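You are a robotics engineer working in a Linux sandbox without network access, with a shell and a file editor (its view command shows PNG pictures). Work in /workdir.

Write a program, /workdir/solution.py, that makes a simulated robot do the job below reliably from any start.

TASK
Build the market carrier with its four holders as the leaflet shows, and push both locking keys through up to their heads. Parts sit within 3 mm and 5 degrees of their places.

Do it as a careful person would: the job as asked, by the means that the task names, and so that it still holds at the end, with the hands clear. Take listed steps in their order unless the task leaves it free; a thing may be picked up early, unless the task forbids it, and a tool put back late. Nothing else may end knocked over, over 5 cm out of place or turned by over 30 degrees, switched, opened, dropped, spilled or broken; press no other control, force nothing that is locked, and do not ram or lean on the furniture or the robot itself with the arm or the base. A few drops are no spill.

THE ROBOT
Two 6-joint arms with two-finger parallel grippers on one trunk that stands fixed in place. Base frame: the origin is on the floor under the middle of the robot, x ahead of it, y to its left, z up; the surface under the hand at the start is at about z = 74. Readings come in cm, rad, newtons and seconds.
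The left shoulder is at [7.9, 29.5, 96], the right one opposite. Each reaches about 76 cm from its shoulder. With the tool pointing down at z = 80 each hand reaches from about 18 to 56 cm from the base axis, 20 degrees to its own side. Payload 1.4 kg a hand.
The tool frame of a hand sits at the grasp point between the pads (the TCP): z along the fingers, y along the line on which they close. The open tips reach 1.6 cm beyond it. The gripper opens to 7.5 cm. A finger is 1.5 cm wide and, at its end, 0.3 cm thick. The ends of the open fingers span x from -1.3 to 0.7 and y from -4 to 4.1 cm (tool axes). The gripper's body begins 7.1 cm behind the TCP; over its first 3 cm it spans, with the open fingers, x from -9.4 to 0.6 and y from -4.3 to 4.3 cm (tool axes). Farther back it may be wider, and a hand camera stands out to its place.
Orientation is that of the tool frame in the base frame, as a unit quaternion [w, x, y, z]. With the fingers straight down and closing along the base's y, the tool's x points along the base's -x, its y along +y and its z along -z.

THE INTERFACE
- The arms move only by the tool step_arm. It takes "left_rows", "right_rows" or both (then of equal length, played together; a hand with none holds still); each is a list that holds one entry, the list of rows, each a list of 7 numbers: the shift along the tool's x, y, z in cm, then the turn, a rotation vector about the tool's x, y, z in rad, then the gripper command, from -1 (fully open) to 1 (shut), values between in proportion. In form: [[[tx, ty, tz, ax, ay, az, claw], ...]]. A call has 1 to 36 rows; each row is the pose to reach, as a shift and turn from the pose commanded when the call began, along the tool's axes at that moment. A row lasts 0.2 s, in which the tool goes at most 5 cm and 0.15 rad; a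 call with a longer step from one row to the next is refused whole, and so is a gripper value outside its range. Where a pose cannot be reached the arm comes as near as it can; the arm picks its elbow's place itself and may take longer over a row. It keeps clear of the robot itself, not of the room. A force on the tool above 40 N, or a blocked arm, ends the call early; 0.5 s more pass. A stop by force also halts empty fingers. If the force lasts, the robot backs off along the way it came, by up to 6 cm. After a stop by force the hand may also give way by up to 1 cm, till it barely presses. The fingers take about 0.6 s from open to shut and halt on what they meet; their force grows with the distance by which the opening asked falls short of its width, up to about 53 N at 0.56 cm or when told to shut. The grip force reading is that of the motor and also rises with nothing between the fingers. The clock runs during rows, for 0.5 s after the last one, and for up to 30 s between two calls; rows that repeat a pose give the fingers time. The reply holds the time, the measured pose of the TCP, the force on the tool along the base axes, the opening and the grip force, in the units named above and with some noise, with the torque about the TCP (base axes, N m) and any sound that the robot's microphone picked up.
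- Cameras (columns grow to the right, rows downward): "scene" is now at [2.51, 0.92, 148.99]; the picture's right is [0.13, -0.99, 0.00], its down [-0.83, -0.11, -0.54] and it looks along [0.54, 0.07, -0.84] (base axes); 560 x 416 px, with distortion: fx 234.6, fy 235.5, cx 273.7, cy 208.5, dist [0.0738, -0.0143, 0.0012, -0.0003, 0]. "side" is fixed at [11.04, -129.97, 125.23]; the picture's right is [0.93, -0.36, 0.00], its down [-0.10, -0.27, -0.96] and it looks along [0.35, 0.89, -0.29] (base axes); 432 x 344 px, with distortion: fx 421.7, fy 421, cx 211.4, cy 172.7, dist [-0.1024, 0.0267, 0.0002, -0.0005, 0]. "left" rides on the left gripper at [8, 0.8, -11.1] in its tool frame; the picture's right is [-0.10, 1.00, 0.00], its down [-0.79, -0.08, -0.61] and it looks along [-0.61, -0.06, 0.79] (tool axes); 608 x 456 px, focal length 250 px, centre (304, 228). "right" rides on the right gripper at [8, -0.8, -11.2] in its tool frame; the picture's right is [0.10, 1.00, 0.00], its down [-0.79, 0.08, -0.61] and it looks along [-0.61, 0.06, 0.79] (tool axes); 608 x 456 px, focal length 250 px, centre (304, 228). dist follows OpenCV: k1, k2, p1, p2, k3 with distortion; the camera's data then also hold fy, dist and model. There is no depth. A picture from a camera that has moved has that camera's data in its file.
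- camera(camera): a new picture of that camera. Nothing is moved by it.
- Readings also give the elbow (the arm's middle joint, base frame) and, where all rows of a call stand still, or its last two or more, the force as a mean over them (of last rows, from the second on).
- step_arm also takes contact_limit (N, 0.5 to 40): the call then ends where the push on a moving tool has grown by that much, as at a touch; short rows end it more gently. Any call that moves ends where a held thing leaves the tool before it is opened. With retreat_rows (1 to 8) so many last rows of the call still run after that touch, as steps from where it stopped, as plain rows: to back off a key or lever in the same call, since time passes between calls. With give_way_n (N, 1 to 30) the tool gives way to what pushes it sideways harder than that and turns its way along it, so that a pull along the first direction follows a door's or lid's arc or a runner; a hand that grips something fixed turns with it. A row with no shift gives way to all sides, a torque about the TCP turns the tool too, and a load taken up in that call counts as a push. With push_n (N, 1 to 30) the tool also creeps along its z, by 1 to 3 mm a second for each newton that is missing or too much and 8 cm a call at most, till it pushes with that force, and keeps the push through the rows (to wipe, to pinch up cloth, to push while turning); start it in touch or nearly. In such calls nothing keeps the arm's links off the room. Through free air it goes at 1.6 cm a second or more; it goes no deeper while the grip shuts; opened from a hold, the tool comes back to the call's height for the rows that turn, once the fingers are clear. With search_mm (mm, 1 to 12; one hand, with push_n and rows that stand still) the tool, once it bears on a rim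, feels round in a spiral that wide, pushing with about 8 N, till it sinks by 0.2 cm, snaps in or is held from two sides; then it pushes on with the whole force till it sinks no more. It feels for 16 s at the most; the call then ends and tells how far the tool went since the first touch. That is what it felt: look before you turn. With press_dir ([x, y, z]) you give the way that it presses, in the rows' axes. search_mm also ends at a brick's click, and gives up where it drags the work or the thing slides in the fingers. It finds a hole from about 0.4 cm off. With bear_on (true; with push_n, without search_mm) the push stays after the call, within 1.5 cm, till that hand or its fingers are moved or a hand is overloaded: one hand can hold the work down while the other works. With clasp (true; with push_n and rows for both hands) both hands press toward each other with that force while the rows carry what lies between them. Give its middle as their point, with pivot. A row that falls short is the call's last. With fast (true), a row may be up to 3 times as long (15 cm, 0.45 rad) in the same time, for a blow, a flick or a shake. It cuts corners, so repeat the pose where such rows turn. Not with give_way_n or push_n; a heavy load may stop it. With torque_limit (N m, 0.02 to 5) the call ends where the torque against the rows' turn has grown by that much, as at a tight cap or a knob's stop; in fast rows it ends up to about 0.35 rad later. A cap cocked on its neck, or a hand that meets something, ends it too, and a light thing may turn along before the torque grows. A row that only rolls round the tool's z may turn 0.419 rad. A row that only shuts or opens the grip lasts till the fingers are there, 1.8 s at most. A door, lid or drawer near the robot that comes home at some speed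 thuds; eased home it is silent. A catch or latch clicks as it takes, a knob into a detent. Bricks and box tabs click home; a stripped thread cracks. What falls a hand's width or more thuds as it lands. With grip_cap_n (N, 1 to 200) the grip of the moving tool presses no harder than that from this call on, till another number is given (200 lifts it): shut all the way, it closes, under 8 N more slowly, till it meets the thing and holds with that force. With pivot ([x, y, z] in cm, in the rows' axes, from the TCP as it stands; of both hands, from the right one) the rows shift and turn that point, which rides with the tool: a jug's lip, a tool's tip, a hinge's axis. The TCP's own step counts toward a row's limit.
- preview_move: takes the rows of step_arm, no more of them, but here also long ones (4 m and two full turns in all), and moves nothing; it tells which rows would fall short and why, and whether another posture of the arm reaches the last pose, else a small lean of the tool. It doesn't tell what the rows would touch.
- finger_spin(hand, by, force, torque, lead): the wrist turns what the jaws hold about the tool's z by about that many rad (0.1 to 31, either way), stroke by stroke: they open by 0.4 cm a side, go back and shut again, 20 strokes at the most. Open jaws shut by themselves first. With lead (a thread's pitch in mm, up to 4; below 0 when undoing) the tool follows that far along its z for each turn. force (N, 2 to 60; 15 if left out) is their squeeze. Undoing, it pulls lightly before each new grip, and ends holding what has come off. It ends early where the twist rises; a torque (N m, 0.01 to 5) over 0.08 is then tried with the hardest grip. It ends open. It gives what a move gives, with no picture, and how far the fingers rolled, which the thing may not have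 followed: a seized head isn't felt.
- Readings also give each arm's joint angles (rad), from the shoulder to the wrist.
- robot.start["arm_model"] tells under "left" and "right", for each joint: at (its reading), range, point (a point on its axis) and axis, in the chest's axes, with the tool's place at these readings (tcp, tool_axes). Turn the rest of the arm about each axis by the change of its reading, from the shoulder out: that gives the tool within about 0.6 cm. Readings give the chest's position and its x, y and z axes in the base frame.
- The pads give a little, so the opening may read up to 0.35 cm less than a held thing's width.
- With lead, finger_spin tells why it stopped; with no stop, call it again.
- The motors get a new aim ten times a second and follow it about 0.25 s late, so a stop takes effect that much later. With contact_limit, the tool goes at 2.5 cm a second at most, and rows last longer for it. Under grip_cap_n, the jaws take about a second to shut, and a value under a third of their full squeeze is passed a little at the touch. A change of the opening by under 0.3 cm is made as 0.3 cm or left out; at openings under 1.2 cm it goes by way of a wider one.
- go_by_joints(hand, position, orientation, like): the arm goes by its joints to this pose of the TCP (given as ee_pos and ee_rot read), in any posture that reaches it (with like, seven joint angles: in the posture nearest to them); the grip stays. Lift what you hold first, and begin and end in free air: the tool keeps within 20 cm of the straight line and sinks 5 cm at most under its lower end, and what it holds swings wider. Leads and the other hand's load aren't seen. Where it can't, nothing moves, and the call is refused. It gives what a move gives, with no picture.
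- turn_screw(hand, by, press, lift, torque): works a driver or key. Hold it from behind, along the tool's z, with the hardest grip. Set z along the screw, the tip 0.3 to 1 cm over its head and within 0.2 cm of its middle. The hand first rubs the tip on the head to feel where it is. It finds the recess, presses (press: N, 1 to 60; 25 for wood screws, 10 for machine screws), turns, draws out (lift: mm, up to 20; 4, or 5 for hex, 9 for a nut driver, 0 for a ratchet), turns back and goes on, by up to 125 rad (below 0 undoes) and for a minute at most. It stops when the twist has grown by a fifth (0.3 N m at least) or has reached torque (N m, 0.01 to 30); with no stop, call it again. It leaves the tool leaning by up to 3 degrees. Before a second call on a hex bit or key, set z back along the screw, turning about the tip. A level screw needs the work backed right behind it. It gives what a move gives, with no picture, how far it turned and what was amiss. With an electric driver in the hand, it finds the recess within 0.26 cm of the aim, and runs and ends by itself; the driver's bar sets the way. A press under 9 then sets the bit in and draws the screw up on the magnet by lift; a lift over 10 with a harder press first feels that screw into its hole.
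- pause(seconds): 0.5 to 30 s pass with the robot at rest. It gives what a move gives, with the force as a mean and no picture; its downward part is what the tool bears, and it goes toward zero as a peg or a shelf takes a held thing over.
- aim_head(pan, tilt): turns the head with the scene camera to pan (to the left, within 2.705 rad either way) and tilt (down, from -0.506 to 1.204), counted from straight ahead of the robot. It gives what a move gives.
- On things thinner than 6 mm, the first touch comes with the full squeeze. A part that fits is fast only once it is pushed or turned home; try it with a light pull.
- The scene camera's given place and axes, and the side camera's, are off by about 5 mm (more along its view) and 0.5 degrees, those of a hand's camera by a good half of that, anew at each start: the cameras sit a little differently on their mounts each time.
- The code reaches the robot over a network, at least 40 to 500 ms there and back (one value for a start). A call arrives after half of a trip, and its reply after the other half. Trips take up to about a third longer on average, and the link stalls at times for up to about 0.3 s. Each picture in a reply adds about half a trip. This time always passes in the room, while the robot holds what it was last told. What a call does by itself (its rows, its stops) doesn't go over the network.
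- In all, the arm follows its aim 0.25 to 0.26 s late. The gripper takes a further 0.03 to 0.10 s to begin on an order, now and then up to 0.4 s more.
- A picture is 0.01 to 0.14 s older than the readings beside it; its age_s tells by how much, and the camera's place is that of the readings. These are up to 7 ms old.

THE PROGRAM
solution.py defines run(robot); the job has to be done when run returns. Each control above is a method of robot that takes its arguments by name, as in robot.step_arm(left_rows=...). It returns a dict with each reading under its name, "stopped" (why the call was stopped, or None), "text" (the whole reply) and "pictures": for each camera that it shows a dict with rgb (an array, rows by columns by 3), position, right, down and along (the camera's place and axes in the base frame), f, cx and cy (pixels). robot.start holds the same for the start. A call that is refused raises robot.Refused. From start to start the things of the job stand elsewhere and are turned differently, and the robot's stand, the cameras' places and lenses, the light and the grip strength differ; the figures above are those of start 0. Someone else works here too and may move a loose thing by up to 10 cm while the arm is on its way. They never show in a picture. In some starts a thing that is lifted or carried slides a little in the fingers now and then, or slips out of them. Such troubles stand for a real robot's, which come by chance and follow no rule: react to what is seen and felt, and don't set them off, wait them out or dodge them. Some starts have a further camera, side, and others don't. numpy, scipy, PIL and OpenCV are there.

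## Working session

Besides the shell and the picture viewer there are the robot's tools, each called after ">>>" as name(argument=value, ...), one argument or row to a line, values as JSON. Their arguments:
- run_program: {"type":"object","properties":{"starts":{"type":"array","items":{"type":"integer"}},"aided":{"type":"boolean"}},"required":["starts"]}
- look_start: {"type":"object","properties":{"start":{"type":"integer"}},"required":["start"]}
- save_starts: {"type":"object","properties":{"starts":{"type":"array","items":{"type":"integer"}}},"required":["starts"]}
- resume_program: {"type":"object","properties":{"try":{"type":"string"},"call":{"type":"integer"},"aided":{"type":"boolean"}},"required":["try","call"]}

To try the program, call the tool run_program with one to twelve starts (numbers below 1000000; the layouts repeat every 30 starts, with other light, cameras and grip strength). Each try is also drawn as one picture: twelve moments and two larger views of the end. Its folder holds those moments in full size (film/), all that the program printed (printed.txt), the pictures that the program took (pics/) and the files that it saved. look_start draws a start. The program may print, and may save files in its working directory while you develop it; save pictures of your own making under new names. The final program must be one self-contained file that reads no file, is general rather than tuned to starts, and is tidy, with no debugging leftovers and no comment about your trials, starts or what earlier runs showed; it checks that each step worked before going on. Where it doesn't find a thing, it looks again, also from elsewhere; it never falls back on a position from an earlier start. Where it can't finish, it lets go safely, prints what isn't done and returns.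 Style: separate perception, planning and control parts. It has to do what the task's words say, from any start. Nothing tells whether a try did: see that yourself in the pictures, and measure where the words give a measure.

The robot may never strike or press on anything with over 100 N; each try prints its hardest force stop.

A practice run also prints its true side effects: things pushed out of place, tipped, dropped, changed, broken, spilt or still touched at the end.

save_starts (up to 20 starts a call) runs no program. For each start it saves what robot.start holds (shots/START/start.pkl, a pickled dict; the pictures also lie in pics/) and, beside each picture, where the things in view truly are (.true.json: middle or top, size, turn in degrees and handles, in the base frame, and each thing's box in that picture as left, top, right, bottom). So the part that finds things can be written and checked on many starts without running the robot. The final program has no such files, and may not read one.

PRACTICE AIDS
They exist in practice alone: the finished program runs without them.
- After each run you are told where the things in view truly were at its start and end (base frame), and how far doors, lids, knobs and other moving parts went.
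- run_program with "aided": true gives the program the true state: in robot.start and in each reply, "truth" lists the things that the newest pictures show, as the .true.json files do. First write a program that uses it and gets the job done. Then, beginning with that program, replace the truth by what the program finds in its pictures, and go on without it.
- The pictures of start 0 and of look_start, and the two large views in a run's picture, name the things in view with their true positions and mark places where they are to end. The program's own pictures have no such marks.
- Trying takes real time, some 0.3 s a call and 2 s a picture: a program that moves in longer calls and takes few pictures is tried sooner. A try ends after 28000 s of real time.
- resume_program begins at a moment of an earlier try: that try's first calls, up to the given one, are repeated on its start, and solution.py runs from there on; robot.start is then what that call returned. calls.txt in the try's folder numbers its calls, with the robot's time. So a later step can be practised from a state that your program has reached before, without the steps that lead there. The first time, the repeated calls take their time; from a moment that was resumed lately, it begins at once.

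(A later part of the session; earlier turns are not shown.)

```bash
cd /workdir && cat src/d1_scene.py; cat rs.py
```

```text
# ======================================================================================
# Perception: one estimate of arms, cameras and parts together
# ======================================================================================

def lying(slide, spin):
    """Spreads of a thing that lies flat on something and is this uncertain in place and heading."""
    return np.array([slide, slide, 0.015, 0.002, 0.002, spin])


IN_RACK = np.array([0.1, 0.08, 0.02, 0.03, 0.03, 0.006])
SLIP = np.array([0.04, 0.003, 0.04, 0.002, 0.015, 0.002])


class Thing:
    """A part. It rides on its parent: a hand, another thing, or None for the table.

    Surety is the evidence that it is not the other way up.
    """

    def __init__(self, name, shape, slot):
        self.name, self.shape, self.slot = name, shape, slot
        self.parent = self.local = None
        self.seen = self.missed = 0
        self.surety = np.inf

    @property
    def known(self):
        return self.local is not None


class Scene:
    """A Kalman filter over the errors of both arms, the head camera and every part's pose."""

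    SLOTS = {"left": slice(0, 36), "right": slice(36, 72), "scene": slice(72, 78)}
    SPREAD = np.r_[ArmModel.SPREAD, ArmModel.SPREAD, 0.5, 0.5, 0.9, [0.009] * 3, np.zeros(6 * 20)]

    def __init__(self, seats, postures):
        self.arms = {hand: ArmModel(hand, seats[hand]) for hand in SIDE}
        self.head = np.zeros(6)
        self.postures = dict(postures)
        self.things, self.furniture = [], []
        self.rng = np.random.default_rng(1)
        self.covariance = np.diag(self.SPREAD ** 2)

    # ---- where things are, and how that depends on the errors

    def tool(self, hand, postures=None):
        return self.arms[hand].tool(*(postures or self.postures)[hand][:2])

    def pads(self, hand):
        return self.tool(hand) @ shift(*PAD_MIDDLE)

    def pose(self, item, postures=None):
        """The pose of a thing, of a hand, or of the base frame (None)."""
        if item is None:
            return EYE
        if item in SIDE:
            return self.tool(item, postures)
        return self.pose(item.parent, postures) @ item.local

    def sensitivity(self, item, postures=None):
        """The motion, in the base frame, of a thing or hand for each of the errors."""
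        out = np.zeros((6, len(self.covariance)))
        if item in SIDE:
            out[:, self.SLOTS[item]] = self.arms[item].sensitivity(*(postures or self.postures)[item][:2])
        elif item is not None:
            out = self.sensitivity(item.parent, postures)
            out[:, item.slot] = adjoint(self.pose(item, postures))
        return out

    def camera(self, picture):
        if picture.camera in SIDE:
            return self.tool(picture.camera, picture.postures) @ self.arms[picture.camera].seat()
        return picture.given @ from_vector(self.head)

    def camera_sensitivity(self, picture):
        slot, in_hand = self.SLOTS[picture.camera], picture.camera in SIDE
        out = self.sensitivity(picture.camera if in_hand else None, picture.postures)
        out[:, slot][:, ArmModel.SEAT if in_hand else slice(6)] = adjoint(self.camera(picture))
        return out

    def known(self, shape=None):
        return [t for t in self.things if t.known and shape in (None, t.shape)]

    def held(self, hand):
        return next((thing for thing in self.known() if thing.parent == hand), None)

    def robot_screens(self, picture):
        """The robot's own parts that can stand before a camera."""
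        out = [(TRUNK_SOLID, EYE, 0.3)]
        for hand, (q, drive, gap) in picture.postures.items():
            *limbs, tool = self.arms[hand].links(q, drive)
            own = hand == picture.camera
            out += [(solid, T, 0.0) for solid, T in zip(LIMB_SOLIDS, limbs)]
            out += [(FINGER_SOLIDS[side], tool @ shift(y=side * gap / 2), 0.13 if own else 0.3) for side in (-1, 1)]
            out += [(PALM_SOLID, tool, 0.0)] + ([] if own else [(CAMERA_SOLID, tool, 0.0)])
        return out

    def screens(self, picture):
        """For each known thing, and for the robot and the furniture under None: what it may hide."""
        out = {thing: [(thing.shape, self.pose(thing, picture.postures), -0.01)] for thing in self.known()}
        return {None: self.robot_screens(picture) + self.furniture, **out}

    # ---- changes

    def add(self, name, shape):
        first = 78 + 6 * len(self.things)
        self.things.append(Thing(name, shape, slice(first, first + 6)))
        return self.things[-1]

    def put(self, thing, parent, T, spreads, axes=None):
        """Start afresh on a thing: it rides on the parent, at the pose T in the base frame."""
        thing.parent, thing.local = parent, inverse(self.pose(parent)) @ T
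        thing.seen = thing.missed = 0
        self.covariance[thing.slot] = self.covariance[:, thing.slot] = 0
        self.loosen(thing, spreads, axes)

    def stir(self, thing, spreads, axes=None):
        """The covariance of a motion of the thing, about its origin and the base's axes unless others are given."""
        T, rows = self.pose(thing), np.zeros((len(self.covariance), 6))
        rows[thing.slot] = adjoint(inverse(T) @ (shift(*T[:3, 3]) if axes is None else axes)) * spreads
        return rows @ rows.T

    def loosen(self, thing, spreads, axes=None):
        self.covariance += self.stir(thing, spreads, axes)

    def mishap(self, thing, hands):
        """The covariance for when the thing was shifted, or one of these hands stands off its model."""
        if thing.parent in SIDE:
            out = self.stir(thing, 10 * SLIP, self.pads(thing.parent))
        elif thing.parent is None and thing.shape.is_resting(thing.local):
            out = self.stir(thing, lying(0.4, 0.3 / thing.shape.radius))
        else:
            spreads = 0.25 * wobble(np.maximum(-thing.shape.low, thing.shape.high))
            wedged = thing.shape in (BLOCK, HOLDER) and thing.seen >= 2
            out = self.stir(thing, spreads * (not wedged), self.pose(thing))
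        for hand in hands:
            out[self.drift(hand), self.drift(hand)] += (3 * ArmModel.SPREAD[ArmModel.DRIFT]) ** 2
        return out

    def drift(self, hand):
        return np.arange(len(self.covariance))[self.SLOTS[hand]][ArmModel.DRIFT]

    def moved(self, postures):
        """The arms now stand so; their drift is forgotten as far as they have gone."""
        for hand, (q, _, _) in postures.items():
            before = self.postures[hand][0]
            kept = np.exp(-np.abs(q - before) / 0.1 - travel(q, before) / 40)
            drift = self.drift(hand)
            self.arms[hand].errors[ArmModel.DRIFT] *= kept
            self.covariance[drift] *= kept[:, None]
            self.covariance[:, drift] *= kept
            self.covariance[drift, drift] += (1 - kept ** 2) * ArmModel.SPREAD[ArmModel.DRIFT] ** 2
        self.postures = dict(postures)

    def correct(self, change):
        for hand, arm in self.arms.items():
            arm.errors += change[self.SLOTS[hand]]
        self.head += change[self.SLOTS["scene"]]
        for thing in self.known():
            thing.local = thing.local @ from_vector(change[thing.slot])

    # ---- pictures

    def sight(self, picture, thing, screens, motion=EYE):
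        others = [s for owner, group in screens.items() if owner is not thing for s in group]
        return Sight(picture, self.camera(picture), thing.shape, self.pose(thing, picture.postures) @ motion, others)

    def weigh(self, picture, thing, screens):
        """Let the few edges that tell which way up a thing is have their say, and turn it over if they speak against it."""
        overturn = thing.shape.overturn
        for sign, motion in ((1, EYE), (-1, overturn)):
            sight = self.sight(picture, thing, screens, motion)
            telling = cKDTree(apply(overturn, thing.shape.edges)).query(sight.points)[0] > 0.35
            if telling.any():
                _, offsets, clear = sight.measure(EYE, 1.5)
                thing.surety += sign * (clear * np.exp(-0.5 * offsets ** 2) - 0.3)[telling].sum()
        if thing.surety < 0:
            thing.local, thing.surety = thing.local @ overturn, -thing.surety
            self.covariance[thing.slot] = adjoint(overturn) @ self.covariance[thing.slot]
            self.covariance[:, thing.slot] = self.covariance[:, thing.slot] @ adjoint(overturn).T

    def observe(self, picture, things=None):
        """Learn from a picture, and note in it the things that it showed and those that it should have."""
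        screens = self.screens(picture)
        sights = {thing: self.sight(picture, thing, screens) for thing in things or self.known()}
        fits, misses = {}, []
        for thing in sorted(sights, key=lambda t: -len(sights[t])):
            sight = sights[thing]
            if len(sight) < 12:
                break
            unsure = [] if any(t.parent not in SIDE for t in fits) else list(SIDE.keys() & {picture.camera})
            fit = self.match(sight, thing, unsure)
            if fit and self.shifted(sight, fit) > 5:
                screens = self.screens(picture)
                sights = {t: self.sight(picture, t, screens) for t in sights}
                fit = self.match(sights[thing], thing, unsure) if len(sights[thing]) >= 12 else None
            if fit:
                fits[thing] = fit
                thing.seen, thing.missed = thing.seen + 1, 0
                if thing.surety < 30 and thing.parent not in SIDE:
                    self.weigh(picture, thing, screens)
            elif len(sight) >= 25:
                misses.append(thing)
                bare = sight.bare(EYE)
                thing.missed += bare.sum() > 0.4 * len(bare) + 2
        picture.pose, picture.fits, picture.misses = self.camera(picture), fits, misses

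    def review(self, pictures):
        """Learn everything anew from these pictures, starting from the present estimate."""
        now = self.postures
        self.covariance = np.diag(self.SPREAD ** 2)
        for thing in self.known():
            self.loosen(thing, IN_RACK if thing.parent else lying(0.3, 0.3 / thing.shape.radius))
        for picture in pictures:
            self.moved(picture.postures)
            self.observe(picture)
        self.moved(now)

    @staticmethod
    def shifted(sight, fit):
        """How many pixels the fit moved the edges."""
        return np.linalg.norm(sight.traced(from_vector(fit.motion))[0] - sight.traced(EYE)[0], axis=1).mean()

    def match(self, sight, thing, unsure):
        """Fit one thing to a picture and, if it is there, update the estimate; a long step moves the mean only."""
        picture = sight.picture
        T = self.pose(thing, picture.postures)
        sight.relative = inverse(self.camera(picture)) @ T
        rows = adjoint(inverse(T)) @ (self.sensitivity(thing, picture.postures) - self.camera_sensitivity(picture))
        middle = adjoint(shift(*sight.points.mean(0)))
        blur = np.linalg.norm(apply(sight.relative, sight.points.mean(0))) / picture.focal[0]
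        noise = middle * np.r_[[0.01 + 0.12 * blur] * 3, [0.0008 + 0.12 * blur / thing.shape.radius] * 3]
        expected = rows @ self.covariance @ rows.T + noise @ noise.T
        fit = Fit([sight], expected, self.rng)
        if fit.share < 0.65 and len(sight) >= 25:
            mishap = self.mishap(thing, unsure)
            wider = expected + rows @ mishap @ rows.T
            other = Fit([sight], wider, self.rng)
            if other.share > max(0.55, fit.share + 0.15) and other.stands():
                fit, expected = other, wider
                self.covariance += mishap
        if fit.share < 0.42 + 2 / len(sight) or not fit.stands() or fit.surprise > 45:
            return None
        gain = self.covariance @ rows.T @ fit.prior
        self.correct(gain @ fit.motion)
        if self.shifted(sight, fit) <= 5:
            self.covariance -= gain @ (expected - np.linalg.inv(fit.prior + fit.information)) @ gain.T
            self.covariance = (self.covariance + self.covariance.T) / 2
        return fit
# python3 rs.py RUNDIR CALL [main.py]: a solution that goes on from a snapshot
import sys,base64,zlib,glob,cat
d=glob.glob('/workdir/runs/%s*'%sys.argv[1])[0]; blob=base64.b64encode(zlib.compress(open('%s/s%04d.pkl'%(d,int(sys.argv[2])),'rb').read())).decode()
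main=open(sys.argv[3]).read() if len(sys.argv)>3 else '''
def main(x):
    for k in range(len(x.seats)): x.persist(x.fill_all,x.seats[:k+1])
    x.persist(x.finish)
'''
open('/workdir/lib.py','w').write(cat.source())
open('/workdir/solution.py','w').write(cat.source()+'\n\n'+open('/workdir/dev.py').read()+main+'''
BLOB=%r
def run(robot):
    x=restore(robot,pickle.loads(zlib.decompress(base64.b64decode(BLOB))))
    try: main(x)
    except Trouble as e: print('GAVE UP',e)
    finally: pickle.dump(LOG,open('log.pkl','wb'))
    x.stand_clear()
'''%blob)
print(d)
```

```bash
cd /workdir && cat src/g0_survey.py
```

```text
# ======================================================================================
# The job: moving about and getting to know the table
# ======================================================================================

class Explorer:
    """Moves the arms through free air and looks at things."""

    def __init__(self, robot):
        self.rig = Rig(robot)
        self.scene, self.arms = self.rig.scene, self.rig.arms
        self.planner = Planner(self.scene, self.rig.lenses)
        self.stock = Stock(self.scene)
        self.floor = self.stock.floor
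        self.excused = []

    def go(self, hand, q, short=0.0):
        """Take the arm on a clear path to these motor angles, or till so short of them."""
        arm = self.arms[hand]
        space = self.planner.space(hand, max(arm.gap, arm.opening))
        for margin in (2.2, 1.2, 0.6) if space.gaps(q, with_load=False)[0] > -0.5 else ():
            path = find_path(space, arm.q, q, self.planner.rng, margin)
            if path is not None:
                arm.follow(timed(space, path, short))
                return arm.keep_aim()
        self.planner.shunned[hand].append(arm.model.tool(q))
        raise Trouble(f"no clear path for the {hand} arm")

    def park(self, hand):
        if travel(self.arms[hand].q, PARKED) > 5:
            self.go(hand, PARKED)

    def park_both(self):
        """Either arm may stand in the other's way."""
        with contextlib.suppress(Trouble):
            self.park("left")
        self.park("right")
        self.park("left")

    def look(self, camera):
        picture = self.rig.photo(camera)
        self.scene.observe(picture)
        return picture

    def look_from(self, hand, target, side, distance, around=10.0):
        """A picture of the target from about that side, or None where the camera can't get there."""
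        for scatter in (0.15, 0.4):
            for q in self.planner.viewpoints(hand, np.asarray(target, float), side, distance, scatter, around=around)[:2]:
                with contextlib.suppress(Trouble):
                    self.go(hand, q)
                    return self.look(hand)
        return None

    def find_floor(self):
        for hand, arm in self.arms.items():
            arm.follow(np.linspace(arm.q, arm.q - (0, 0.4, 0, 0, 0, 0), 9)[1:])
            arm.opening = 0
        self.park_both()
        for pan, tilt in ((0, 0.95), (0.15, 0.85), (-0.15, 1.05)):
            self.rig.note(self.rig.robot.aim_head(pan=pan, tilt=tilt))
            picture = self.rig.photo("scene")
            if self.stock.find_floor(picture):
                return picture
        raise Trouble("the carrier floor is nowhere to be seen")

    def tour(self):
        """Pictures from high above: of the floor from several sides, then of the table's ends."""
        middle, pictures = self.scene.pose(self.floor)[:3, 3], []
        for hand, side in SIDE.items():
            for offset, way, distance in [((0, 0), (-0.2, 0.3), 42), ((-5, 0), (-0.7, 0), 42), ((-10, 8), (0.2, 0.3), 40),
                                          ((-12, 32), (0.3, -0.3), 42), ((2, 36), (-0.6, -0.4), 44),
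                                          ((12, 38), (-0.3, -0.1), 40), ((-4, 42), (-0.1, -0.4), 42), ((-16, 38), (0, 0), 40)]:
                target = middle + (offset[0], side * offset[1], 0)
                pictures.append(self.look_from(hand, target, (way[0], side * way[1], 1), distance, 14))
            self.park(hand)
        return [picture for picture in pictures if picture is not None]

    def survey(self):
        pictures = [self.find_floor(), *self.tour()]
        self.scene.review(pictures)
        self.stock.find_furniture(pictures)
        self.stock.take(pictures)
        self.planner.room = surroundings(self.stock.table) + [(self.stock.leaflet @ T, half) for T, half in LEAFLET.boxes]
        self.planner.unexplored = []
        for thing in self.scene.known():
            if thing.parent is None and thing.local[2, 2] < 0.99:
                self.confirm(thing)

    def views(self, target, distance):
        """Pictures of a place from several sides, by a free hand if one is near enough."""
        hand = "left" if target[1] > 0 else "right"
        if self.scene.held(hand) is not None and abs(target[1]) < 22:
            hand = OTHER[hand]
        self.park(OTHER[hand])
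        pictures = [self.look_from(hand, target, side, distance)
                    for side in ((-0.1, 0, 1), (0.15, 0.45, 1), (-0.55, 0, 1), (0.15, -0.45, 1))]
        return [picture for picture in pictures if picture is not None]

    def confirm(self, thing):
        """Whether new pictures bear out where a thing seems to have been found; if not, it is missing again."""
        pictures = self.views(apply(self.scene.pose(thing), thing.shape.middle), 30)
        shares = [p.fits[thing].share if thing in p.fits else 0.3 for p in pictures if thing in (*p.fits, *p.misses)]
        if sum(shares) <= 0.6 * len(shares):
            self.stock.reject(thing)
        return thing.known

    def search(self, places, boxes):
        """Look at one place after the other till no part is missing; they may stand anywhere in the boxes."""
        overview, self.stock.rejected = self.look("scene"), []
        with self.planner.supposing(boxes):
            for place in places:
                missing = self.stock.missing()
                pictures = [overview, *self.views(place, 34)] if missing else []
                for _ in range(3 if missing else 0):
                    self.stock.search(pictures)
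                    missing = [t for t in missing if t.known and t.parent is None and not self.confirm(t)]
                    if not missing:
                        break

    def search_table(self, near=None):
        """Search all of the table for what is missing, first near this place or near things of its kind."""
        missing = self.stock.missing()
        if missing:
            if near is None:
                near = np.mean([self.scene.pose(t)[:3, 3] for t in self.scene.known(missing[0].shape) or [self.floor]], 0)
            places = [np.r_[self.stock.table + (x, y), TABLE_TOP] for y in (42, 21, 0, -21, -42) for x in (-24, -6, 12)]
            self.search(sorted(places, key=lambda place: np.linalg.norm(place - near)),
                        [span(14, 110, -70, 70, 60, TABLE_TOP + max(t.shape.high[2] for t in missing))])
        if self.stock.missing():
            raise Trouble(f"a {self.stock.missing()[0].name} can't be found")

    def find_base(self, base):
        """Look for the floor or the rack, which take along what is on them. Returns a picture of it."""
        hand = next(hand for hand in SIDE if self.scene.held(hand) is None)
        for camera in ("scene", *SIDE):
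            self.scene.loosen(base, lying(4.0, 0.2))
            if base in self.look(camera).fits:
                break
        self.park_both()
        self.scene.loosen(base, lying(0.5, 0.03))
        picture = self.look_from(hand, self.scene.pose(base)[:3, 3], (-0.4, 0, 1), 38) or self.look("scene")
        if base not in picture.fits:
            base.missed = 1
            raise Trouble(f"the {base.name} can't be found")
        return picture

    def find_again(self, *things):
        """Look for things that are not where they were."""
        lost = []
        for thing in things:
            thing.missed = 0
            if thing.shape in (FLOOR, RACK):
                self.find_base(thing)
            elif thing.parent is not self.stock.rack or thing in self.find_base(thing.parent).misses:
                lost.append(thing)
        places = [apply(self.scene.pose(thing), thing.shape.middle) for thing in lost]
        boxes = [span(x - 15, x + 15, y - 15, y + 15, 60, z + thing.shape.middle[2]) for thing, (x, y, z) in zip(lost, places)]
        for thing in lost:
            thing.local = None
        if lost:
            self.search(places, boxes)
            self.search_table(places[0])

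    def heed(self, *pictures):
        """Find the things on the table that these pictures miss. Returns whether the arms had to look for any."""
        lost = {t: self.scene.pose(t) for t in self.scene.known() if t.parent is None and t not in self.excused
                and any(t in p.misses for p in pictures) and not any(t in p.fits for p in pictures)}
        self.find_again(*lost)
        self.excused += [t for t, T in lost.items() if mismatch(t.shape, self.scene.pose(t), T) < 0.7]
        return bool(lost)
```

```bash
cd /workdir && cat src/d3_stock.py; cat src/g2_fitting.py
```

```text
# ======================================================================================
# Perception: taking stock of the kit
# ======================================================================================

LOOSE_KIT = [("holder", HOLDER, 4), ("upright", UPRIGHT, 2), ("handle bar", BAR, 1),
             ("seat block", BLOCK, 4), ("locking key", KEY, 2)]
NAMES = {LONG: "long divider", CROSS: "cross divider", CARD: "stall card", RACK: "rack", FLOOR: "carrier floor",
         **{shape: name for name, shape, _ in LOOSE_KIT}}
BY_SIZE = RACK, HOLDER, UPRIGHT, BAR, LONG, CROSS, BLOCK, CARD, KEY


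class Stock:
    """The kit's parts in the scene, and the table and the leaflet as far as they are known."""

    def __init__(self, scene):
        self.scene = scene
        self.floor, self.rack = (scene.add(NAMES[shape], shape) for shape in (FLOOR, RACK))
        self.racked = [scene.add(NAMES[shape], shape) for shape, _ in RACK_LOAD]
        for name, shape, count in LOOSE_KIT:
            for _ in range(count):
                scene.add(name, shape)
        self.table = self.leaflet = None
        self.rejected = []

    def missing(self, shape=None):
        return [t for t in self.scene.things if not t.known and shape in (None, t.shape)]

    def reject(self, thing):
        """The thing is not where it seemed to be found."""
        self.rejected.append((thing.shape, self.scene.pose(thing)))
        thing.local = None

    def finder(self, pictures):
        middle = self.table if self.table is not None else self.scene.pose(self.floor)[:2, 3] + (8, -1)
        return Finder(self.scene, pictures, np.c_[middle - TABLE_HALF, middle + TABLE_HALF], self.rejected)

    def find_floor(self, picture):
        for T in Finder(self.scene, [picture], ((15, 90), (-45, 45))).find(FLOOR):
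            self.scene.put(self.floor, None, FLOOR.at_rest(T), lying(1.0, 0.03))
            self.scene.observe(picture)
            break
        return self.floor.known

    def find_furniture(self, pictures):
        """The table lies about the floor, and the leaflet stands behind it."""
        finder, (x, y) = self.finder(pictures), self.scene.pose(self.floor)[:2, 3]
        self.table = finder.fit(TABLE, shift(x + 8, y - 1, TABLE_TOP), np.array([2, 2, 0.1, 0.002, 0.002, 0.005]))[0][:2, 3]
        self.leaflet = finder.fit(LEAFLET, shift(x + 16.5, y, TABLE_TOP), np.array([2, 5, 0.3, 0.005, 0.02, 0.12]))[0]
        self.scene.furniture = [(LEAFLET, self.leaflet, 0.3)]

    def find_rack(self, finder):
        for T in finder.find(FULL_RACK):
            T = RACK.at_rest(T)
            self.scene.put(self.rack, None, T, lying(0.3, 0.02))
            for thing, (_, place) in zip(self.racked, RACK_LOAD):
                self.scene.put(thing, self.rack, T @ place, IN_RACK, T @ place)
            for thing in (self.rack, *self.racked):
                finder.admit(thing)
            break

    def find_loose(self, finder, shape, anyhow):
        wanted = self.missing(shape)
        for thing, T in zip(wanted, finder.find(shape, anyhow) if wanted else ()):
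            if anyhow and not shape.is_resting(T):
                self.scene.put(thing, None, T, 0.2 * shape.wobble, T @ shift(*shape.middle))
            else:
                self.scene.put(thing, None, shape.at_rest(T), lying(0.3, 0.3 / shape.radius))
            thing.surety = 0.0 if anyhow and shape in TWO_FACED else np.inf
            finder.admit(thing)

    def search(self, pictures, shapes=BY_SIZE, anyhow=True):
        """Find the missing parts of these shapes: those that stand on the table, or all however they lie."""
        shapes = [shape for shape in shapes if self.missing(shape)]
        finder = self.finder(pictures) if shapes else None
        for shape in shapes:
            if shape is RACK:
                self.find_rack(finder)
            elif self.rack.known or shape not in dict(RACK_LOAD):
                self.find_loose(finder, shape, anyhow)

    def take(self, pictures):
        """Find all parts, the large ones first: they bring the pictures into line for the small ones."""
        self.search(pictures, BY_SIZE[:4], anyhow=False)
        self.scene.review(pictures)
        for shapes, anyhow in itertools.product((BY_SIZE[:4], BY_SIZE[4:]), (False, True)):
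            self.search(pictures, shapes, anyhow)
        self.scene.review(pictures)
# ======================================================================================
# The job: fitting a part into its seat
# ======================================================================================

SEATED = np.array([0.04, 0.04, 0.03, 0.008, 0.008, 0.008])


class Fitter(Handler):
    seats = ()

    def planned_pose(self, seat):
        return self.scene.pose(self.floor) @ seat.place

    def seat_pose(self, seat):
        """The seat as it has swayed with its bearers."""
        T, sways = self.planned_pose(seat), []
        for bearer in seat.bearers:
            planned = self.planned_pose(bearer)
            point = np.clip(apply(inverse(planned), T[:3, 3]), bearer.shape.low, bearer.shape.high)
            sways.append(apply(self.scene.pose(bearer.thing), point) - apply(planned, point))
        return shift(*np.mean(sways, 0)) @ T if sways else T

    def expect_sway(self):
        """The handle yields to the lightest touch, and stands up again by itself."""
        for seat in self.seats:
            if seat.thing and seat.shape in SWAY:
                T = self.planned_pose(seat) @ shift(*-seat.inward * seat.short)
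                self.scene.put(seat.thing, self.floor, T, SWAY[seat.shape], T)

    def offset(self, thing, seat):
        return inverse(self.seat_pose(seat)) @ self.scene.pose(thing)

    def short_of(self, thing, seat, goal=EYE):
        """How far the thing's outermost corner is short of a pose in its seat; infinite where it is beside that."""
        offset, corners = self.offset(thing, seat), cuboid(*np.c_[thing.shape.low, thing.shape.high][:2], [0])
        if np.linalg.norm(np.cross(offset[:3, 3] - goal[:3, 3], seat.inward)) > 0.5:
            return np.inf
        return ((apply(goal, corners) - apply(offset, corners)) @ seat.inward).max()

    def astray(self, seat):
        """Whether the seat's part is shifted or turned by more than its play there allows."""
        offset = inverse(self.planned_pose(seat)) @ self.scene.pose(seat.thing)
        off = np.linalg.norm(apply(offset, seat.shape.middle) - seat.shape.middle)
        return off > (0.27 if seat.shape in SWAY else 0.36) or separation(EYE, offset)[1] > (0.04 if seat.shape is CARD else 0.075)

    def post_lookout(self, hold, T, others):
        """Bring the free hand's camera to where it sees the held thing at T. Returns the camera that now does."""
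        hand = OTHER[hold.hand]
        self.arms[hand].opening = 0
        for q in self.planner.lookouts(hold, T, others)[:3]:
            with contextlib.suppress(Trouble):
                self.go(hand, q)
                return hand
        return "scene"

    def line_up(self, hold, seat, stop, lookout):
        """Bring the held thing to the start of its way in, by sight."""
        thing, arm = hold.thing, self.arms[hold.hand]
        arm.glide(self.tool_for(thing, self.seat_pose(seat) @ stop.pose))
        arm.keep_aim()
        for _ in range(3):
            self.watch(hold, lookout)
            goal, before = self.seat_pose(seat) @ stop.pose, arm.q
            arm.settle(self.tool_for(thing, goal), apply(goal, stop.point), lever=seat.lever)
            if travel(before, arm.q) < 1.0:
                break

    def work_in(self, hold, seat, stops, lookout):
        """Take the held thing along the stops. Returns whether it got to the last."""
        poses, forces, points = sampled(stops)
        T = self.seat_pose(seat)
        self.arms[hold.hand].bear(self.tool_for(hold.thing, T @ poses), [apply(T @ P, p) for P, p in zip(poses, points)],
                                  forces @ T[:3, :3].T)
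        self.scene.loosen(self.floor, lying(0.05, 0.004))
        self.scene.loosen(hold.thing, SLIP, self.scene.pads(hold.hand))
        self.expect_sway()
        self.watch(hold, lookout)
        return self.short_of(hold.thing, seat, stops[-1].pose) < stops[-1].slack

    def wiggle(self, hold, seat, lookout):
        """Press the thing in while a sideways push goes round and round, ever stronger."""
        here = self.offset(hold.thing, seat)
        stops = [Stop(here)]
        for angle in np.arange(16) * np.pi / 3:
            aside = np.array([np.cos(angle), np.sin(angle), 0]) * min(1.0, 0.4 + angle / 12)
            stops.append(Stop(shift(*0.25 * aside - 0.1 * UP) @ blend(here, shift(z=here[2, 3]), 0.7), 2.5 * aside - 3 * UP))
        return self.work_in(hold, seat, stops + [Stop(EYE, -5 * UP, slack=min(0.45, 0.4 * seat.depth))], lookout)

    def go_in(self, hold, seat, way, lookout):
        self.line_up(hold, seat, way[0], lookout)
        checks = [0] + [i for i, stop in enumerate(way) if stop.slack]
        if all(self.work_in(hold, seat, way[first:last + 1], lookout) for first, last in zip(checks, checks[1:])):
            return True
        return not seat.bearers and any(self.wiggle(hold, seat, lookout) for _ in range(2))

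    def draw_out(self, hold, seat):
        """Take the held thing straight back till it is clear of the seat, however that has swayed."""
        thing, arm, T = hold.thing, self.arms[hold.hand], self.planned_pose(seat)
        arm.relax()
        inward, here = T[:3, :3] @ seat.inward, self.scene.pose(thing)
        way = (here[:3, 3] - T[:3, 3]) @ inward + seat.depth + (1.7 if seat.shape is KEY else 1.2)
        arm.glide(self.tool_for(thing, shift(*-inward * way) @ here), step=0.3)
        self.expect_sway()

    def leave_in(self, hold, seat, lookout):
        """Set the handle upright if it has swayed, let go, and see that the thing has stayed."""
        thing, arm = hold.thing, self.arms[hold.hand]
        short = np.clip(self.short_of(thing, seat), 0, seat.depth)
        short, sinking = (short, 0.0) if seat.shape is KEY else (0.0, short)
        T = self.planned_pose(seat) @ shift(*-seat.inward * short)
        if seat.bearers:
            arm.relax()
            arm.glide(shift(*(T - self.scene.pose(thing))[:2, 3]) @ arm.tool(), step=0.2)
        try:
            self.let_go(hold, self.floor, T, SEATED * max(1, sinking / 0.1))
        finally:
            if self.hold is None:
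                seat.thing, seat.short = thing, short
                self.expect_sway()
        self.check(seat, [self.look(camera) for camera in (hold.hand, lookout)])

    def check(self, seat, pictures):
        """Empty the seat again unless the pictures show its part in it."""
        thing = seat.thing
        seen = any(thing in p.fits for p in pictures)
        short = self.short_of(thing, seat) if seen or not any(thing in p.misses for p in pictures) else np.inf
        if short > (seat.depth - 0.13 if seat.shape is KEY else 0.3):
            seat.thing, seat.short = None, 0.0
            if not seen:
                self.find_again(thing)
            raise Trouble(f"the {thing.name} has not stayed in its seat")
        if seat.shape is KEY:
            seat.short = max(short, 0)

    def insert(self, hold, seat):
        thing, arm = hold.thing, self.arms[hold.hand]
        if not any(self.carry(hold, lambda: self.seat_pose(seat) @ seat.approach) for _ in range(4)):
            raise Trouble("things keep going astray")
        T = self.seat_pose(seat)
        ways = self.planner.ranked_ways(hold, seat, T)
        drawn_off = self.tool_for(thing, T) @ shift(z=-3.5) @ thing.local
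        lookout = self.post_lookout(hold, T @ seat.mouth, [drawn_off] + [T @ way[0].pose for way in ways])
        self.watch(hold, lookout)
        for way in itertools.islice(itertools.cycle(ways), 12 if seat.bearers else 6):
            try:
                done = self.go_in(hold, seat, way, lookout)
            except Trouble:
                self.draw_out(hold, seat)
                raise
            if done:
                return self.leave_in(hold, seat, lookout)
            self.draw_out(hold, seat)
        arm.glide(self.tool_for(thing, self.seat_pose(seat) @ seat.approach))
        raise Trouble(f"the {thing.name} won't go into its seat")

    def squeeze_home(self, seat):
        """Press a started key home between two fingers, one on its head and one behind the tenon."""
        gap, T = opening(SQUEEZE_WIDTH + seat.short, TAKING_PLAY), self.seat_pose(seat)
        hold = self.planner.squeeze(seat.thing, T @ shift(-seat.short / 2), gap)
        self.reach(hold)
        arm = self.arms[hold.hand]
        start = arm.tool()
        try:
            for share in (0.4, 0.7, 1.0):
                arm.opening = gap + share * (SQUEEZE_WIDTH - 0.5 - gap)
                arm.glide(shift(*T[:3, 0] * share * seat.short / 2) @ start, step=0.15)
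            arm.set_opening(0)
            seat.short = np.clip(arm.gap + 0.15 - SQUEEZE_WIDTH, 0, seat.short)
        finally:
            self.draw_off(hold, opening(max(arm.gap, SQUEEZE_WIDTH), TAKING_PLAY))
            self.expect_sway()
        self.check(seat, [self.look(hold.hand)])
```

```bash
cd /workdir && cat dev.py; cat src/e1b_seats.py; ls runs/044_start116/s*.pkl | tr '\n' ' ' | sed 's#runs/044_start116/##g'
```

```text
import pickle,time,traceback,os,base64,zlib
np.set_printoptions(suppress=True,linewidth=200,precision=2)
LOG=[]; NP=[0]; CUR={}
class Spy:
    def __init__(s,r): s.r=r; s.start=r.start; s.Refused=r.Refused; s.truth=r.start.get('truth'); s.t=0; s.n=0
    def __getattr__(s,k):
        def f(**kw):
            rep=getattr(s.r,k)(**kw); s.n+=1
            if rep.get('truth'): s.truth=rep['truth']
            s.t=rep.get('t',s.t)
            if k=='go_by_joints': say('  AIM #%d'%s.n,kw['hand'],np.round(kw['position'],0))
            if k in('step_arm','go_by_joints'):
                extra={a:b for a,b in rep.items() if not a.startswith(('left_','right_','chest','head')) and 'allow a turn' not in a and 'stops so far' not in a and a not in('t','text','pictures','truth','stopped')}
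                if extra or rep['stopped']: say('    !',s.n,rep['stopped'],extra)
            return rep
        return f
def say(*a):
    with open('trace.txt','a') as f: print(*a,file=f)
def overlay(sc,pic,name):
    s=2; im=cv2.resize(pic.rgb[:,:,::-1],None,fx=s,fy=s,interpolation=cv2.INTER_CUBIC); im=np.uint8(255*(im/255)**.75); scr=sc.screens(pic)
    for t in sc.known():
        si=sc.sight(pic,t,scr)
        for u in si.traced(EYE)[0]: cv2.circle(im,tuple(np.int32(((u+.5)*s-.5)*16)),14,(0,255,0) if t in pic.fits else (255,0,255),-1,cv2.LINE_AA,4)
    cv2.imwrite(name,im,[cv2.IMWRITE_JPEG_QUALITY,80])
def hook(cls,name,before=None,after=None):
    f=getattr(cls,name)
    def g(s,*a,**k):
        if before: before(s,*a,**k)
        r=f(s,*a,**k)
        if after: after(s,r,*a,**k)
        return r
    setattr(cls,name,g)
def fmt(T):
    v=to_vector(T); return '[%.1f %.1f %.1f|%.1f %.1f %.1f]'%(*v[:3]*10,*np.degrees(v[3:]))
def state(x,tag,force=False):
    if 'seat' not in CUR: return say('    %s #%d'%(tag,x.rig.robot.n))
    h,seat=CUR['hold'],CUR['seat']; arm=x.arms[h.hand]
    if not h.thing.known: return
    say('    %s #%d'%(tag,x.rig.robot.n),fmt(x.offset(h.thing,seat)),'sway%s'%((x.seat_pose(seat)-x.planned_pose(seat))[:3,3]@x.planned_pose(seat)[:3,:3]*10).round(1) if seat.bearers else '','F%s'%arm.force.round() if force else '')
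def a_look(x,pic,cam):
    if x.planner.unexplored: return
    NP[0]+=1
    if cam!='scene' or pic.misses: overlay(x.scene,pic,'o%03d.jpg'%NP[0])
    pass; th=x.scene.held('left') or x.scene.held('right') or (CUR['hold'].thing if 'hold' in CUR else None)
    g=lambda t:'%d/%d'%(pic.fits[t].hits,pic.fits[t].count) if t in pic.fits else 'MISS' if t in pic.misses else '-'
    state(x,'o%d%s %s fl %s'%(NP[0],cam[0],g(th) if th else '',g(x.floor))+''.join(' !'+t.name.split()[-1][:3]+'*'*int(t.missed) for t in pic.misses))
def b_reach(x,hold):
    CUR.pop('seat',None); CUR['hold']=hold; T=hold.tool(x.scene.pose(hold.thing))
    say('REACH #%d t%.0f'%(x.rig.robot.n,x.rig.robot.t),hold.thing.name,T[:3,3].round(1),hold.hand,'c%.2f w%.1f'%(hold.cost,hold.width),apply(hold.grasp,PAD_MIDDLE).round(1),'z',T[:3,2].round(1))
def a_reach(x,r,hold): say('    at',fmt(shift(*-PAD_MIDDLE)@inverse(hold.tool(x.scene.pose(hold.thing)))@x.arms[hold.hand].tool()@shift(*PAD_MIDDLE)))
def a_pick(x,r,hold,*a): say('    held',fmt(inverse(shift(*PAD_MIDDLE))@hold.thing.local@hold.grasp@shift(*PAD_MIDDLE)),'gap',x.arms[hold.hand].gap)
def b_insert(x,hold,seat): CUR.update(hold=hold,seat=seat,tries=0); say('  INSERT',seat.place[:3,3].round(1),'z',(x.seat_pose(seat)@hold.grasp)[:3,2].round(1))
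def truth_of(x,thing):
    m=apply(x.scene.pose(thing),thing.shape.middle); c=[t for t in x.rig.robot.truth or [] if np.linalg.norm(m-t['centre'])<2.5 and t['name'].split()[-1]==thing.name.split()[-1]]
    return (c[0]['centre'],c[0]['yaw'],c[0]['tilt'],c[0]['foot_top_z']) if c else ()
def a_insert(x,r,hold,seat): say('  DONE',hold.thing.name,'tries',CUR['tries'],'short %.2f'%seat.short,*truth_of(x,hold.thing)); CUR.pop('seat')
def b_go_in(x,*a): CUR['tries']+=1; say('   try',CUR['tries'])
def a_play(arm,r,*a,**k): LOG.append((arm.rig.robot.n,arm.hand,arm.command,arm.q,arm.way,arm.force,arm.gap,getattr(arm.rig.scene.held(arm.hand),'name',None)))
def snap(x):
    sc=x.scene; ix=lambda t:t if t is None or t in SIDE else sc.things.index(t)
    return dict(arms={h:dict({k:v for k,v in vars(a).items() if k not in('rig','friction')},fr=vars(a.friction)) for h,a in x.arms.items()},
        models={h:(m.nominal_seat,m.errors) for h,m in sc.arms.items()},head=sc.head,cov=sc.covariance,things=[(ix(t.parent),t.local) for t in sc.things],
        table=x.stock.table,leaflet=x.stock.leaflet,seats=[(ix(s.thing),s.short) for s in x.seats],n=x.rig.robot.n)
def save(x):
    if x.hold is None and x.seats and x.rig.robot.n!=CUR.get('saved'): CUR['saved']=x.rig.robot.n; pickle.dump(snap(x),open('s%04d.pkl'%x.rig.robot.n,'wb'))
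def restore(robot,d):
    spy=Spy(robot); spy.start=dict(robot.start,pictures={h:robot.camera(camera=h)['pictures'][h] for h in SIDE}); spy.n=d['n']+2
    if 'left_ee_pos' not in spy.start: spy.start.update({k:v for k,v in robot.pause(seconds=.5).items() if k!='pictures'}); spy.n+=1
    x=Builder(spy); sc=x.scene; th=lambda i:i if i is None or i in SIDE else sc.things[i]
    for h,a in x.arms.items():
        v=dict(d['arms'][h]); vars(a.friction).update(v.pop('fr')); vars(a).update(v); sc.arms[h].nominal_seat,sc.arms[h].errors=d['models'][h]
    sc.head,sc.covariance,sc.postures=d['head'],d['cov'],x.rig.postures()
    for t,(p,l) in zip(sc.things,d['things']): t.parent,t.local=th(p),l
    x.stock.table,x.stock.leaflet=d['table'],d['leaflet']; sc.furniture=[(LEAFLET,d['leaflet'],.3)]
    x.planner.room=surroundings(d['table'])+moved_boxes(d['leaflet'],LEAFLET.boxes); x.planner.unexplored=[]
    x.seats=leaflet_seats(np.sign(sc.pose(x.floor)[0,1]))
    for s,(t,short) in zip(x.seats,d['seats']): s.thing,s.short=th(t),short
    return x
hook(Explorer,'look',after=a_look); hook(Handler,'reach',b_reach,a_reach); hook(Handler,'pick',after=a_pick); hook(Fitter,'insert',b_insert,a_insert); hook(Fitter,'go_in',b_go_in)
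hook(Fitter,'work_in',lambda x,*a:state(x,'start'),lambda x,r,*a:state(x,'worked %s'%r,True)); hook(Arm,'play',after=a_play)
hook(Handler,'set_down',lambda x,h,s:say('  SET',s[:3,3].round(1),'up%.0f'%s[2,2])); hook(Handler,'slide_floor',lambda x,g:say('SLIDE',g[:3,3].round(1)))
hook(Fitter,'squeeze_home',lambda x,s:say('SQUEEZE short %.2f'%s.short),lambda x,r,s:say('  DONE squeeze short %.2f'%s.short,'gaps',[round(l[6],2) for l in LOG[-6:]],*truth_of(x,s.thing)))
hook(Explorer,'find_again',lambda x,*ts:[say('FIND #%d'%x.rig.robot.n,t.name,x.scene.pose(t)[:3,3].round(1)) for t in ts],lambda x,r,*ts:[say('  FOUND',x.scene.pose(t)[:3,3].round(1),'up%.1f'%x.scene.pose(t)[2,2]) for t in ts])
hook(Explorer,'confirm',lambda x,t:say('  CONFIRM?',t.name,apply(x.scene.pose(t),t.shape.middle).round(1),'up',x.scene.pose(t)[2,:3]),lambda x,r,t:say('  CONFIRMED',r,*(truth_of(x,t) if r else ())))
def a_survey(x,r):
    out=[]
    for t in x.rig.robot.start.get('truth') or []:
        d=min([np.linalg.norm(apply(x.scene.pose(k),k.shape.middle)-t['centre']) for k in x.scene.known() if k.name.split()[-1]==t['name'].split()[-1]]+[99])
        if d>.8: out.append('%s %.1f'%(t['name'],d))
    say('SURVEY #%d missing'%x.rig.robot.n,[t.name for t in x.stock.missing()],'off',out,'least seen',sorted((t.seen,t.name[-5:]) for t in x.scene.known())[:2])
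hook(Explorer,'survey',after=a_survey)
hook(Handler,'pass_on',lambda x,a,T,b:say('  PASS',apply(T,a.thing.shape.middle).round(1),'w%.1f c%.1f'%(b.width,b.cost),apply(b.grasp,PAD_MIDDLE).round(1)),lambda x,r,a,T,b:a_pick(x,r,b))
hook(Handler,'lower',lambda x,h,s:(say('    lower',s[:3,3].round(1)),a_pick(x,0,h)))
hook(Handler,'shove',lambda x,h,w:say('SLIDE shove',w.round(1)))
hook(Builder,'recover',lambda x:(CUR.pop('seat',None),say('RECOVER #%d'%x.rig.robot.n)))
hook(Builder,'misplaced',after=lambda x,r:say('FINAL',[NAMES[s.shape] for s in r],*[NAMES[s.shape].split()[-1][:3]+fmt(inverse(x.planned_pose(s))@x.scene.pose(s.thing)) for s in x.seats[12:]]))
for m in ('fill','draw_in','finish'): hook(Builder,m,lambda x,*a:save(x))
_print=print
def print(*a,**k):
    _print(*a,**k)
    if not k: say('>>',*a)
_run=run
def run(robot):
    spy=Spy(robot)
    try: _run(spy)
    finally: pickle.dump(LOG,open('log.pkl','wb')); print('calls',spy.n,'t',spy.t)
# ======================================================================================
# Planning: the leaflet's steps, and each part's way into its seat
# ======================================================================================

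HOME_SLACK = 0.22
SQUEEZE_WIDTH = 3.35


@dataclasses.dataclass
class Stop:
    """A pose on a part's way into its seat, the force with which it bears there, and its point that does.

    Where a slack is given, the part is looked at and may be no farther short of the pose than that.
    """

    pose: np.ndarray
    force: tuple = (0, 0, 0)
    point: tuple = (0, 0, 0)
    slack: float = 0.0


def sampled(stops, step=0.2):
    """Poses, forces and points a row apart along the stops."""
    poses, forces, points = [], [], []
    for a, b in zip(stops, stops[1:]):
        distance, angle = separation(a.pose, b.pose)
        count = int(max(distance / step, 15 * angle / step, np.linalg.norm(np.subtract(b.force, a.force)) / 1.2)) + 1
        poses += list(blend(a.pose, b.pose, np.arange(1, count + 1) / count))
        forces += list(np.linspace(a.force, b.force, count + 1)[1:])
        points += list(np.linspace(a.point, b.point, count + 1)[1:])
    return np.array(poses), np.array(forces), np.array(points)


class Seat:
    """A part's place in the floor's frame. Its ways in are given in the frame of that place.

    The part engages over the depth. From the approach it goes to the first stop of a way, where it is
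    lined up by sight, and then along the way to its last pose. A turn counts there like a shift at the lever's end.
    A seat on other parts, its bearers, sways with them. Thing is the part in it, and short how far from home.
    """

    HOVER, inward, last = 0.4, -UP, EYE

    def __init__(self, shape, place, depth, approach, lever=3.0, bearers=()):
        self.shape, self.place, self.depth, self.lever, self.bearers = shape, place, depth, lever, bearers
        self.approach = shift(*approach)
        self.mouth = shift(*-self.inward * (depth + self.HOVER))
        self.thing, self.short, self.touch_ups = None, 0.0, 0

    def ways(self):
        return [[Stop(self.mouth), Stop(EYE), Stop(EYE, 4 * self.inward, slack=HOME_SLACK)]]


class Tenons(Seat):
    """The bar's seat. It goes down only once both tenons have entered."""

    def ways(self):
        return [[Stop(self.mouth), Stop(shift(z=self.depth - 1.1), self.inward, slack=0.6), Stop(EYE),
                 Stop(EYE, 4 * self.inward, slack=0.45)]]


class Keyhole(Seat):
    """A key's seat. The uprights yield to a push, so this way only starts the key in its hole."""

    inward, last = X_AXIS, shift(-1.2, 0, 0.03)

    def ways(self):
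        tip = (self.depth, 0, 0.4)
        return [[Stop(shift(z=0.12) @ self.mouth, point=tip), Stop(shift(-2.3, 0, 0.08), point=tip),
                 Stop(self.last, (2, 0, -0.5), tip, slack=1.48)]]


class Socket(Seat):
    """A close fit with sharp edges, for a peg of these half sizes.

    The peg dips one corner into the hole, slides till that corner meets the walls, and is set upright.
    Where the walls yield, it slides on by their give.
    """

    def __init__(self, shape, place, depth, approach, half, tilts, insets, pushes, corners=CORNERS, give=(0.1, 0.1), **others):
        super().__init__(shape, place, depth, approach, **others)
        self.half, self.tilts, self.insets = np.array(half), np.radians(tilts), np.array(insets)
        self.pushes, self.corners, self.give = np.array(pushes), np.array(corners), np.array(give)

    def way(self, signs):
        corner = np.r_[self.half * signs, 0]
        low = self.depth - ((2 * self.half - self.insets) * np.sin(self.tilts)).min() - 0.15

        def stop(share, aside, height, push, down, slack=0.0):
            about_y, about_x = share * self.tilts * signs
            lean = shift(*corner + (*aside * signs, height)) @ turn(1, about_y) @ turn(0, -about_x) @ shift(*-corner)
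            return Stop(lean, (*push * self.pushes * signs, -down), share * corner, slack)

        return [stop(1, -self.insets, self.depth + self.HOVER, 0, 0), stop(1, -self.insets, low, 0, 0),
                stop(1, -self.insets, low, 0, 2), stop(1, self.give, low - 0.1, 1, 2),
                stop(0.5, self.give, low / 2 - 0.1, 1, 2), stop(0, self.give, 0, 0.7, 3), stop(0, 0, 0, 0, 5, HOME_SLACK)]

    def ways(self):
        return [self.way(signs) for signs in self.corners]


BAR_LEVEL = 19.58
BAR_TOP = BAR_LEVEL + 1.6
CARRIER_BULK = [span(-10.5, 10.5, -9.1, 9.1, 0, 17.6), span(-14.3, 14.3, -2.3, 2.3, 0, 23.3), *FLOOR.boxes]

# Spreads by which the parts of the handle may have swayed after a touch.
SWAY = {UPRIGHT: np.array([0.01, 0.01, 0.01, 0.006, 0.027, 0.004]), BAR: np.array([0.55, 0.12, 0.03, 0.006, 0.003, 0.006]),
        KEY: np.array([0.55, 0.12, 0.03, 0.006, 0.006, 0.01]), CARD: np.array([0.55, 0.06, 0.03, 0.05, 0.003, 0.006])}


def leaflet_seats(far):
    """The seats in the leaflet's order; far is the side of the floor's y that lies away from the robot."""
    quarters = [(i, j * far) for j in (1, -1) for i in (-1, 1)]
    ends = [EYE, HALF_TURN]
    blocks = [Socket(BLOCK, shift(i * SEAT_U, j * SEAT_V, 0.8), 1.0, (0, 0, 3), (1.5, 1.5), (6, 6), (0.4, 0.4), (2, 2))
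              for i, j in quarters]
    dividers = [Socket(LONG, shift(0, k * far * GROOVE_V, 1.0), 0.8, (0, 0, 4.5), (10.6, 0.375), (3.5, 12), (0.4, 0.33),
                       (3, 1.5), lever=8) for k in (1, 0, -1)]
    cross = Seat(CROSS, turn(2, np.pi / 2, (0, 0, FLOOR_TOP)), 4.0, (0, 0, 6), lever=8)
    holders = [Seat(HOLDER, shift(i * SEAT_U, j * SEAT_V, FLOOR_TOP), 2.2, (i * 0.7, j * 0.7, 6)) for i, j in quarters]
    uprights = [Socket(UPRIGHT, end @ shift(MORTISE_U, 0, 0.58), 1.22, (1.8, 0, 3), (0.7, 1.5), (8, 5), (0.4, 0.4), (2, 2),
                       [(1, -1), (1, 1)]) for end in ends]
    bar = Tenons(BAR, shift(z=BAR_LEVEL), 3.7, (0, 0, 6), lever=10, bearers=uprights)
    keys = [Keyhole(KEY, end @ shift(MORTISE_U - 0.7, 0, BAR_TOP + 0.03), 2.85, (-4.5, 0, 2), bearers=[upright])
            for end, upright in zip(ends, uprights)]
    card = Socket(CARD, ends[int(far < 0)] @ shift(z=BAR_TOP - 1), 1.0, (0, 0, 3), (3.0, 0.1), (10, 20),
                  (0.35, 0.17), (1.2, 1.2), give=(1.0, 0.8), bearers=[bar])
    return [*blocks, *dividers, cross, *holders, *uprights, bar, *keys, card]
s0041.pkl s0089.pkl s0136.pkl s0164.pkl s0200.pkl s0232.pkl s0269.pkl s0308.pkl s0346.pkl s0385.pkl s0424.pkl s0461.pkl s0499.pkl s0534.pkl s0575.pkl s0621.pkl s0657.pkl s0697.pkl s0734.pkl s0752.pkl s0788.pkl s0806.pkl s0846.pkl s0858.pkl 
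```

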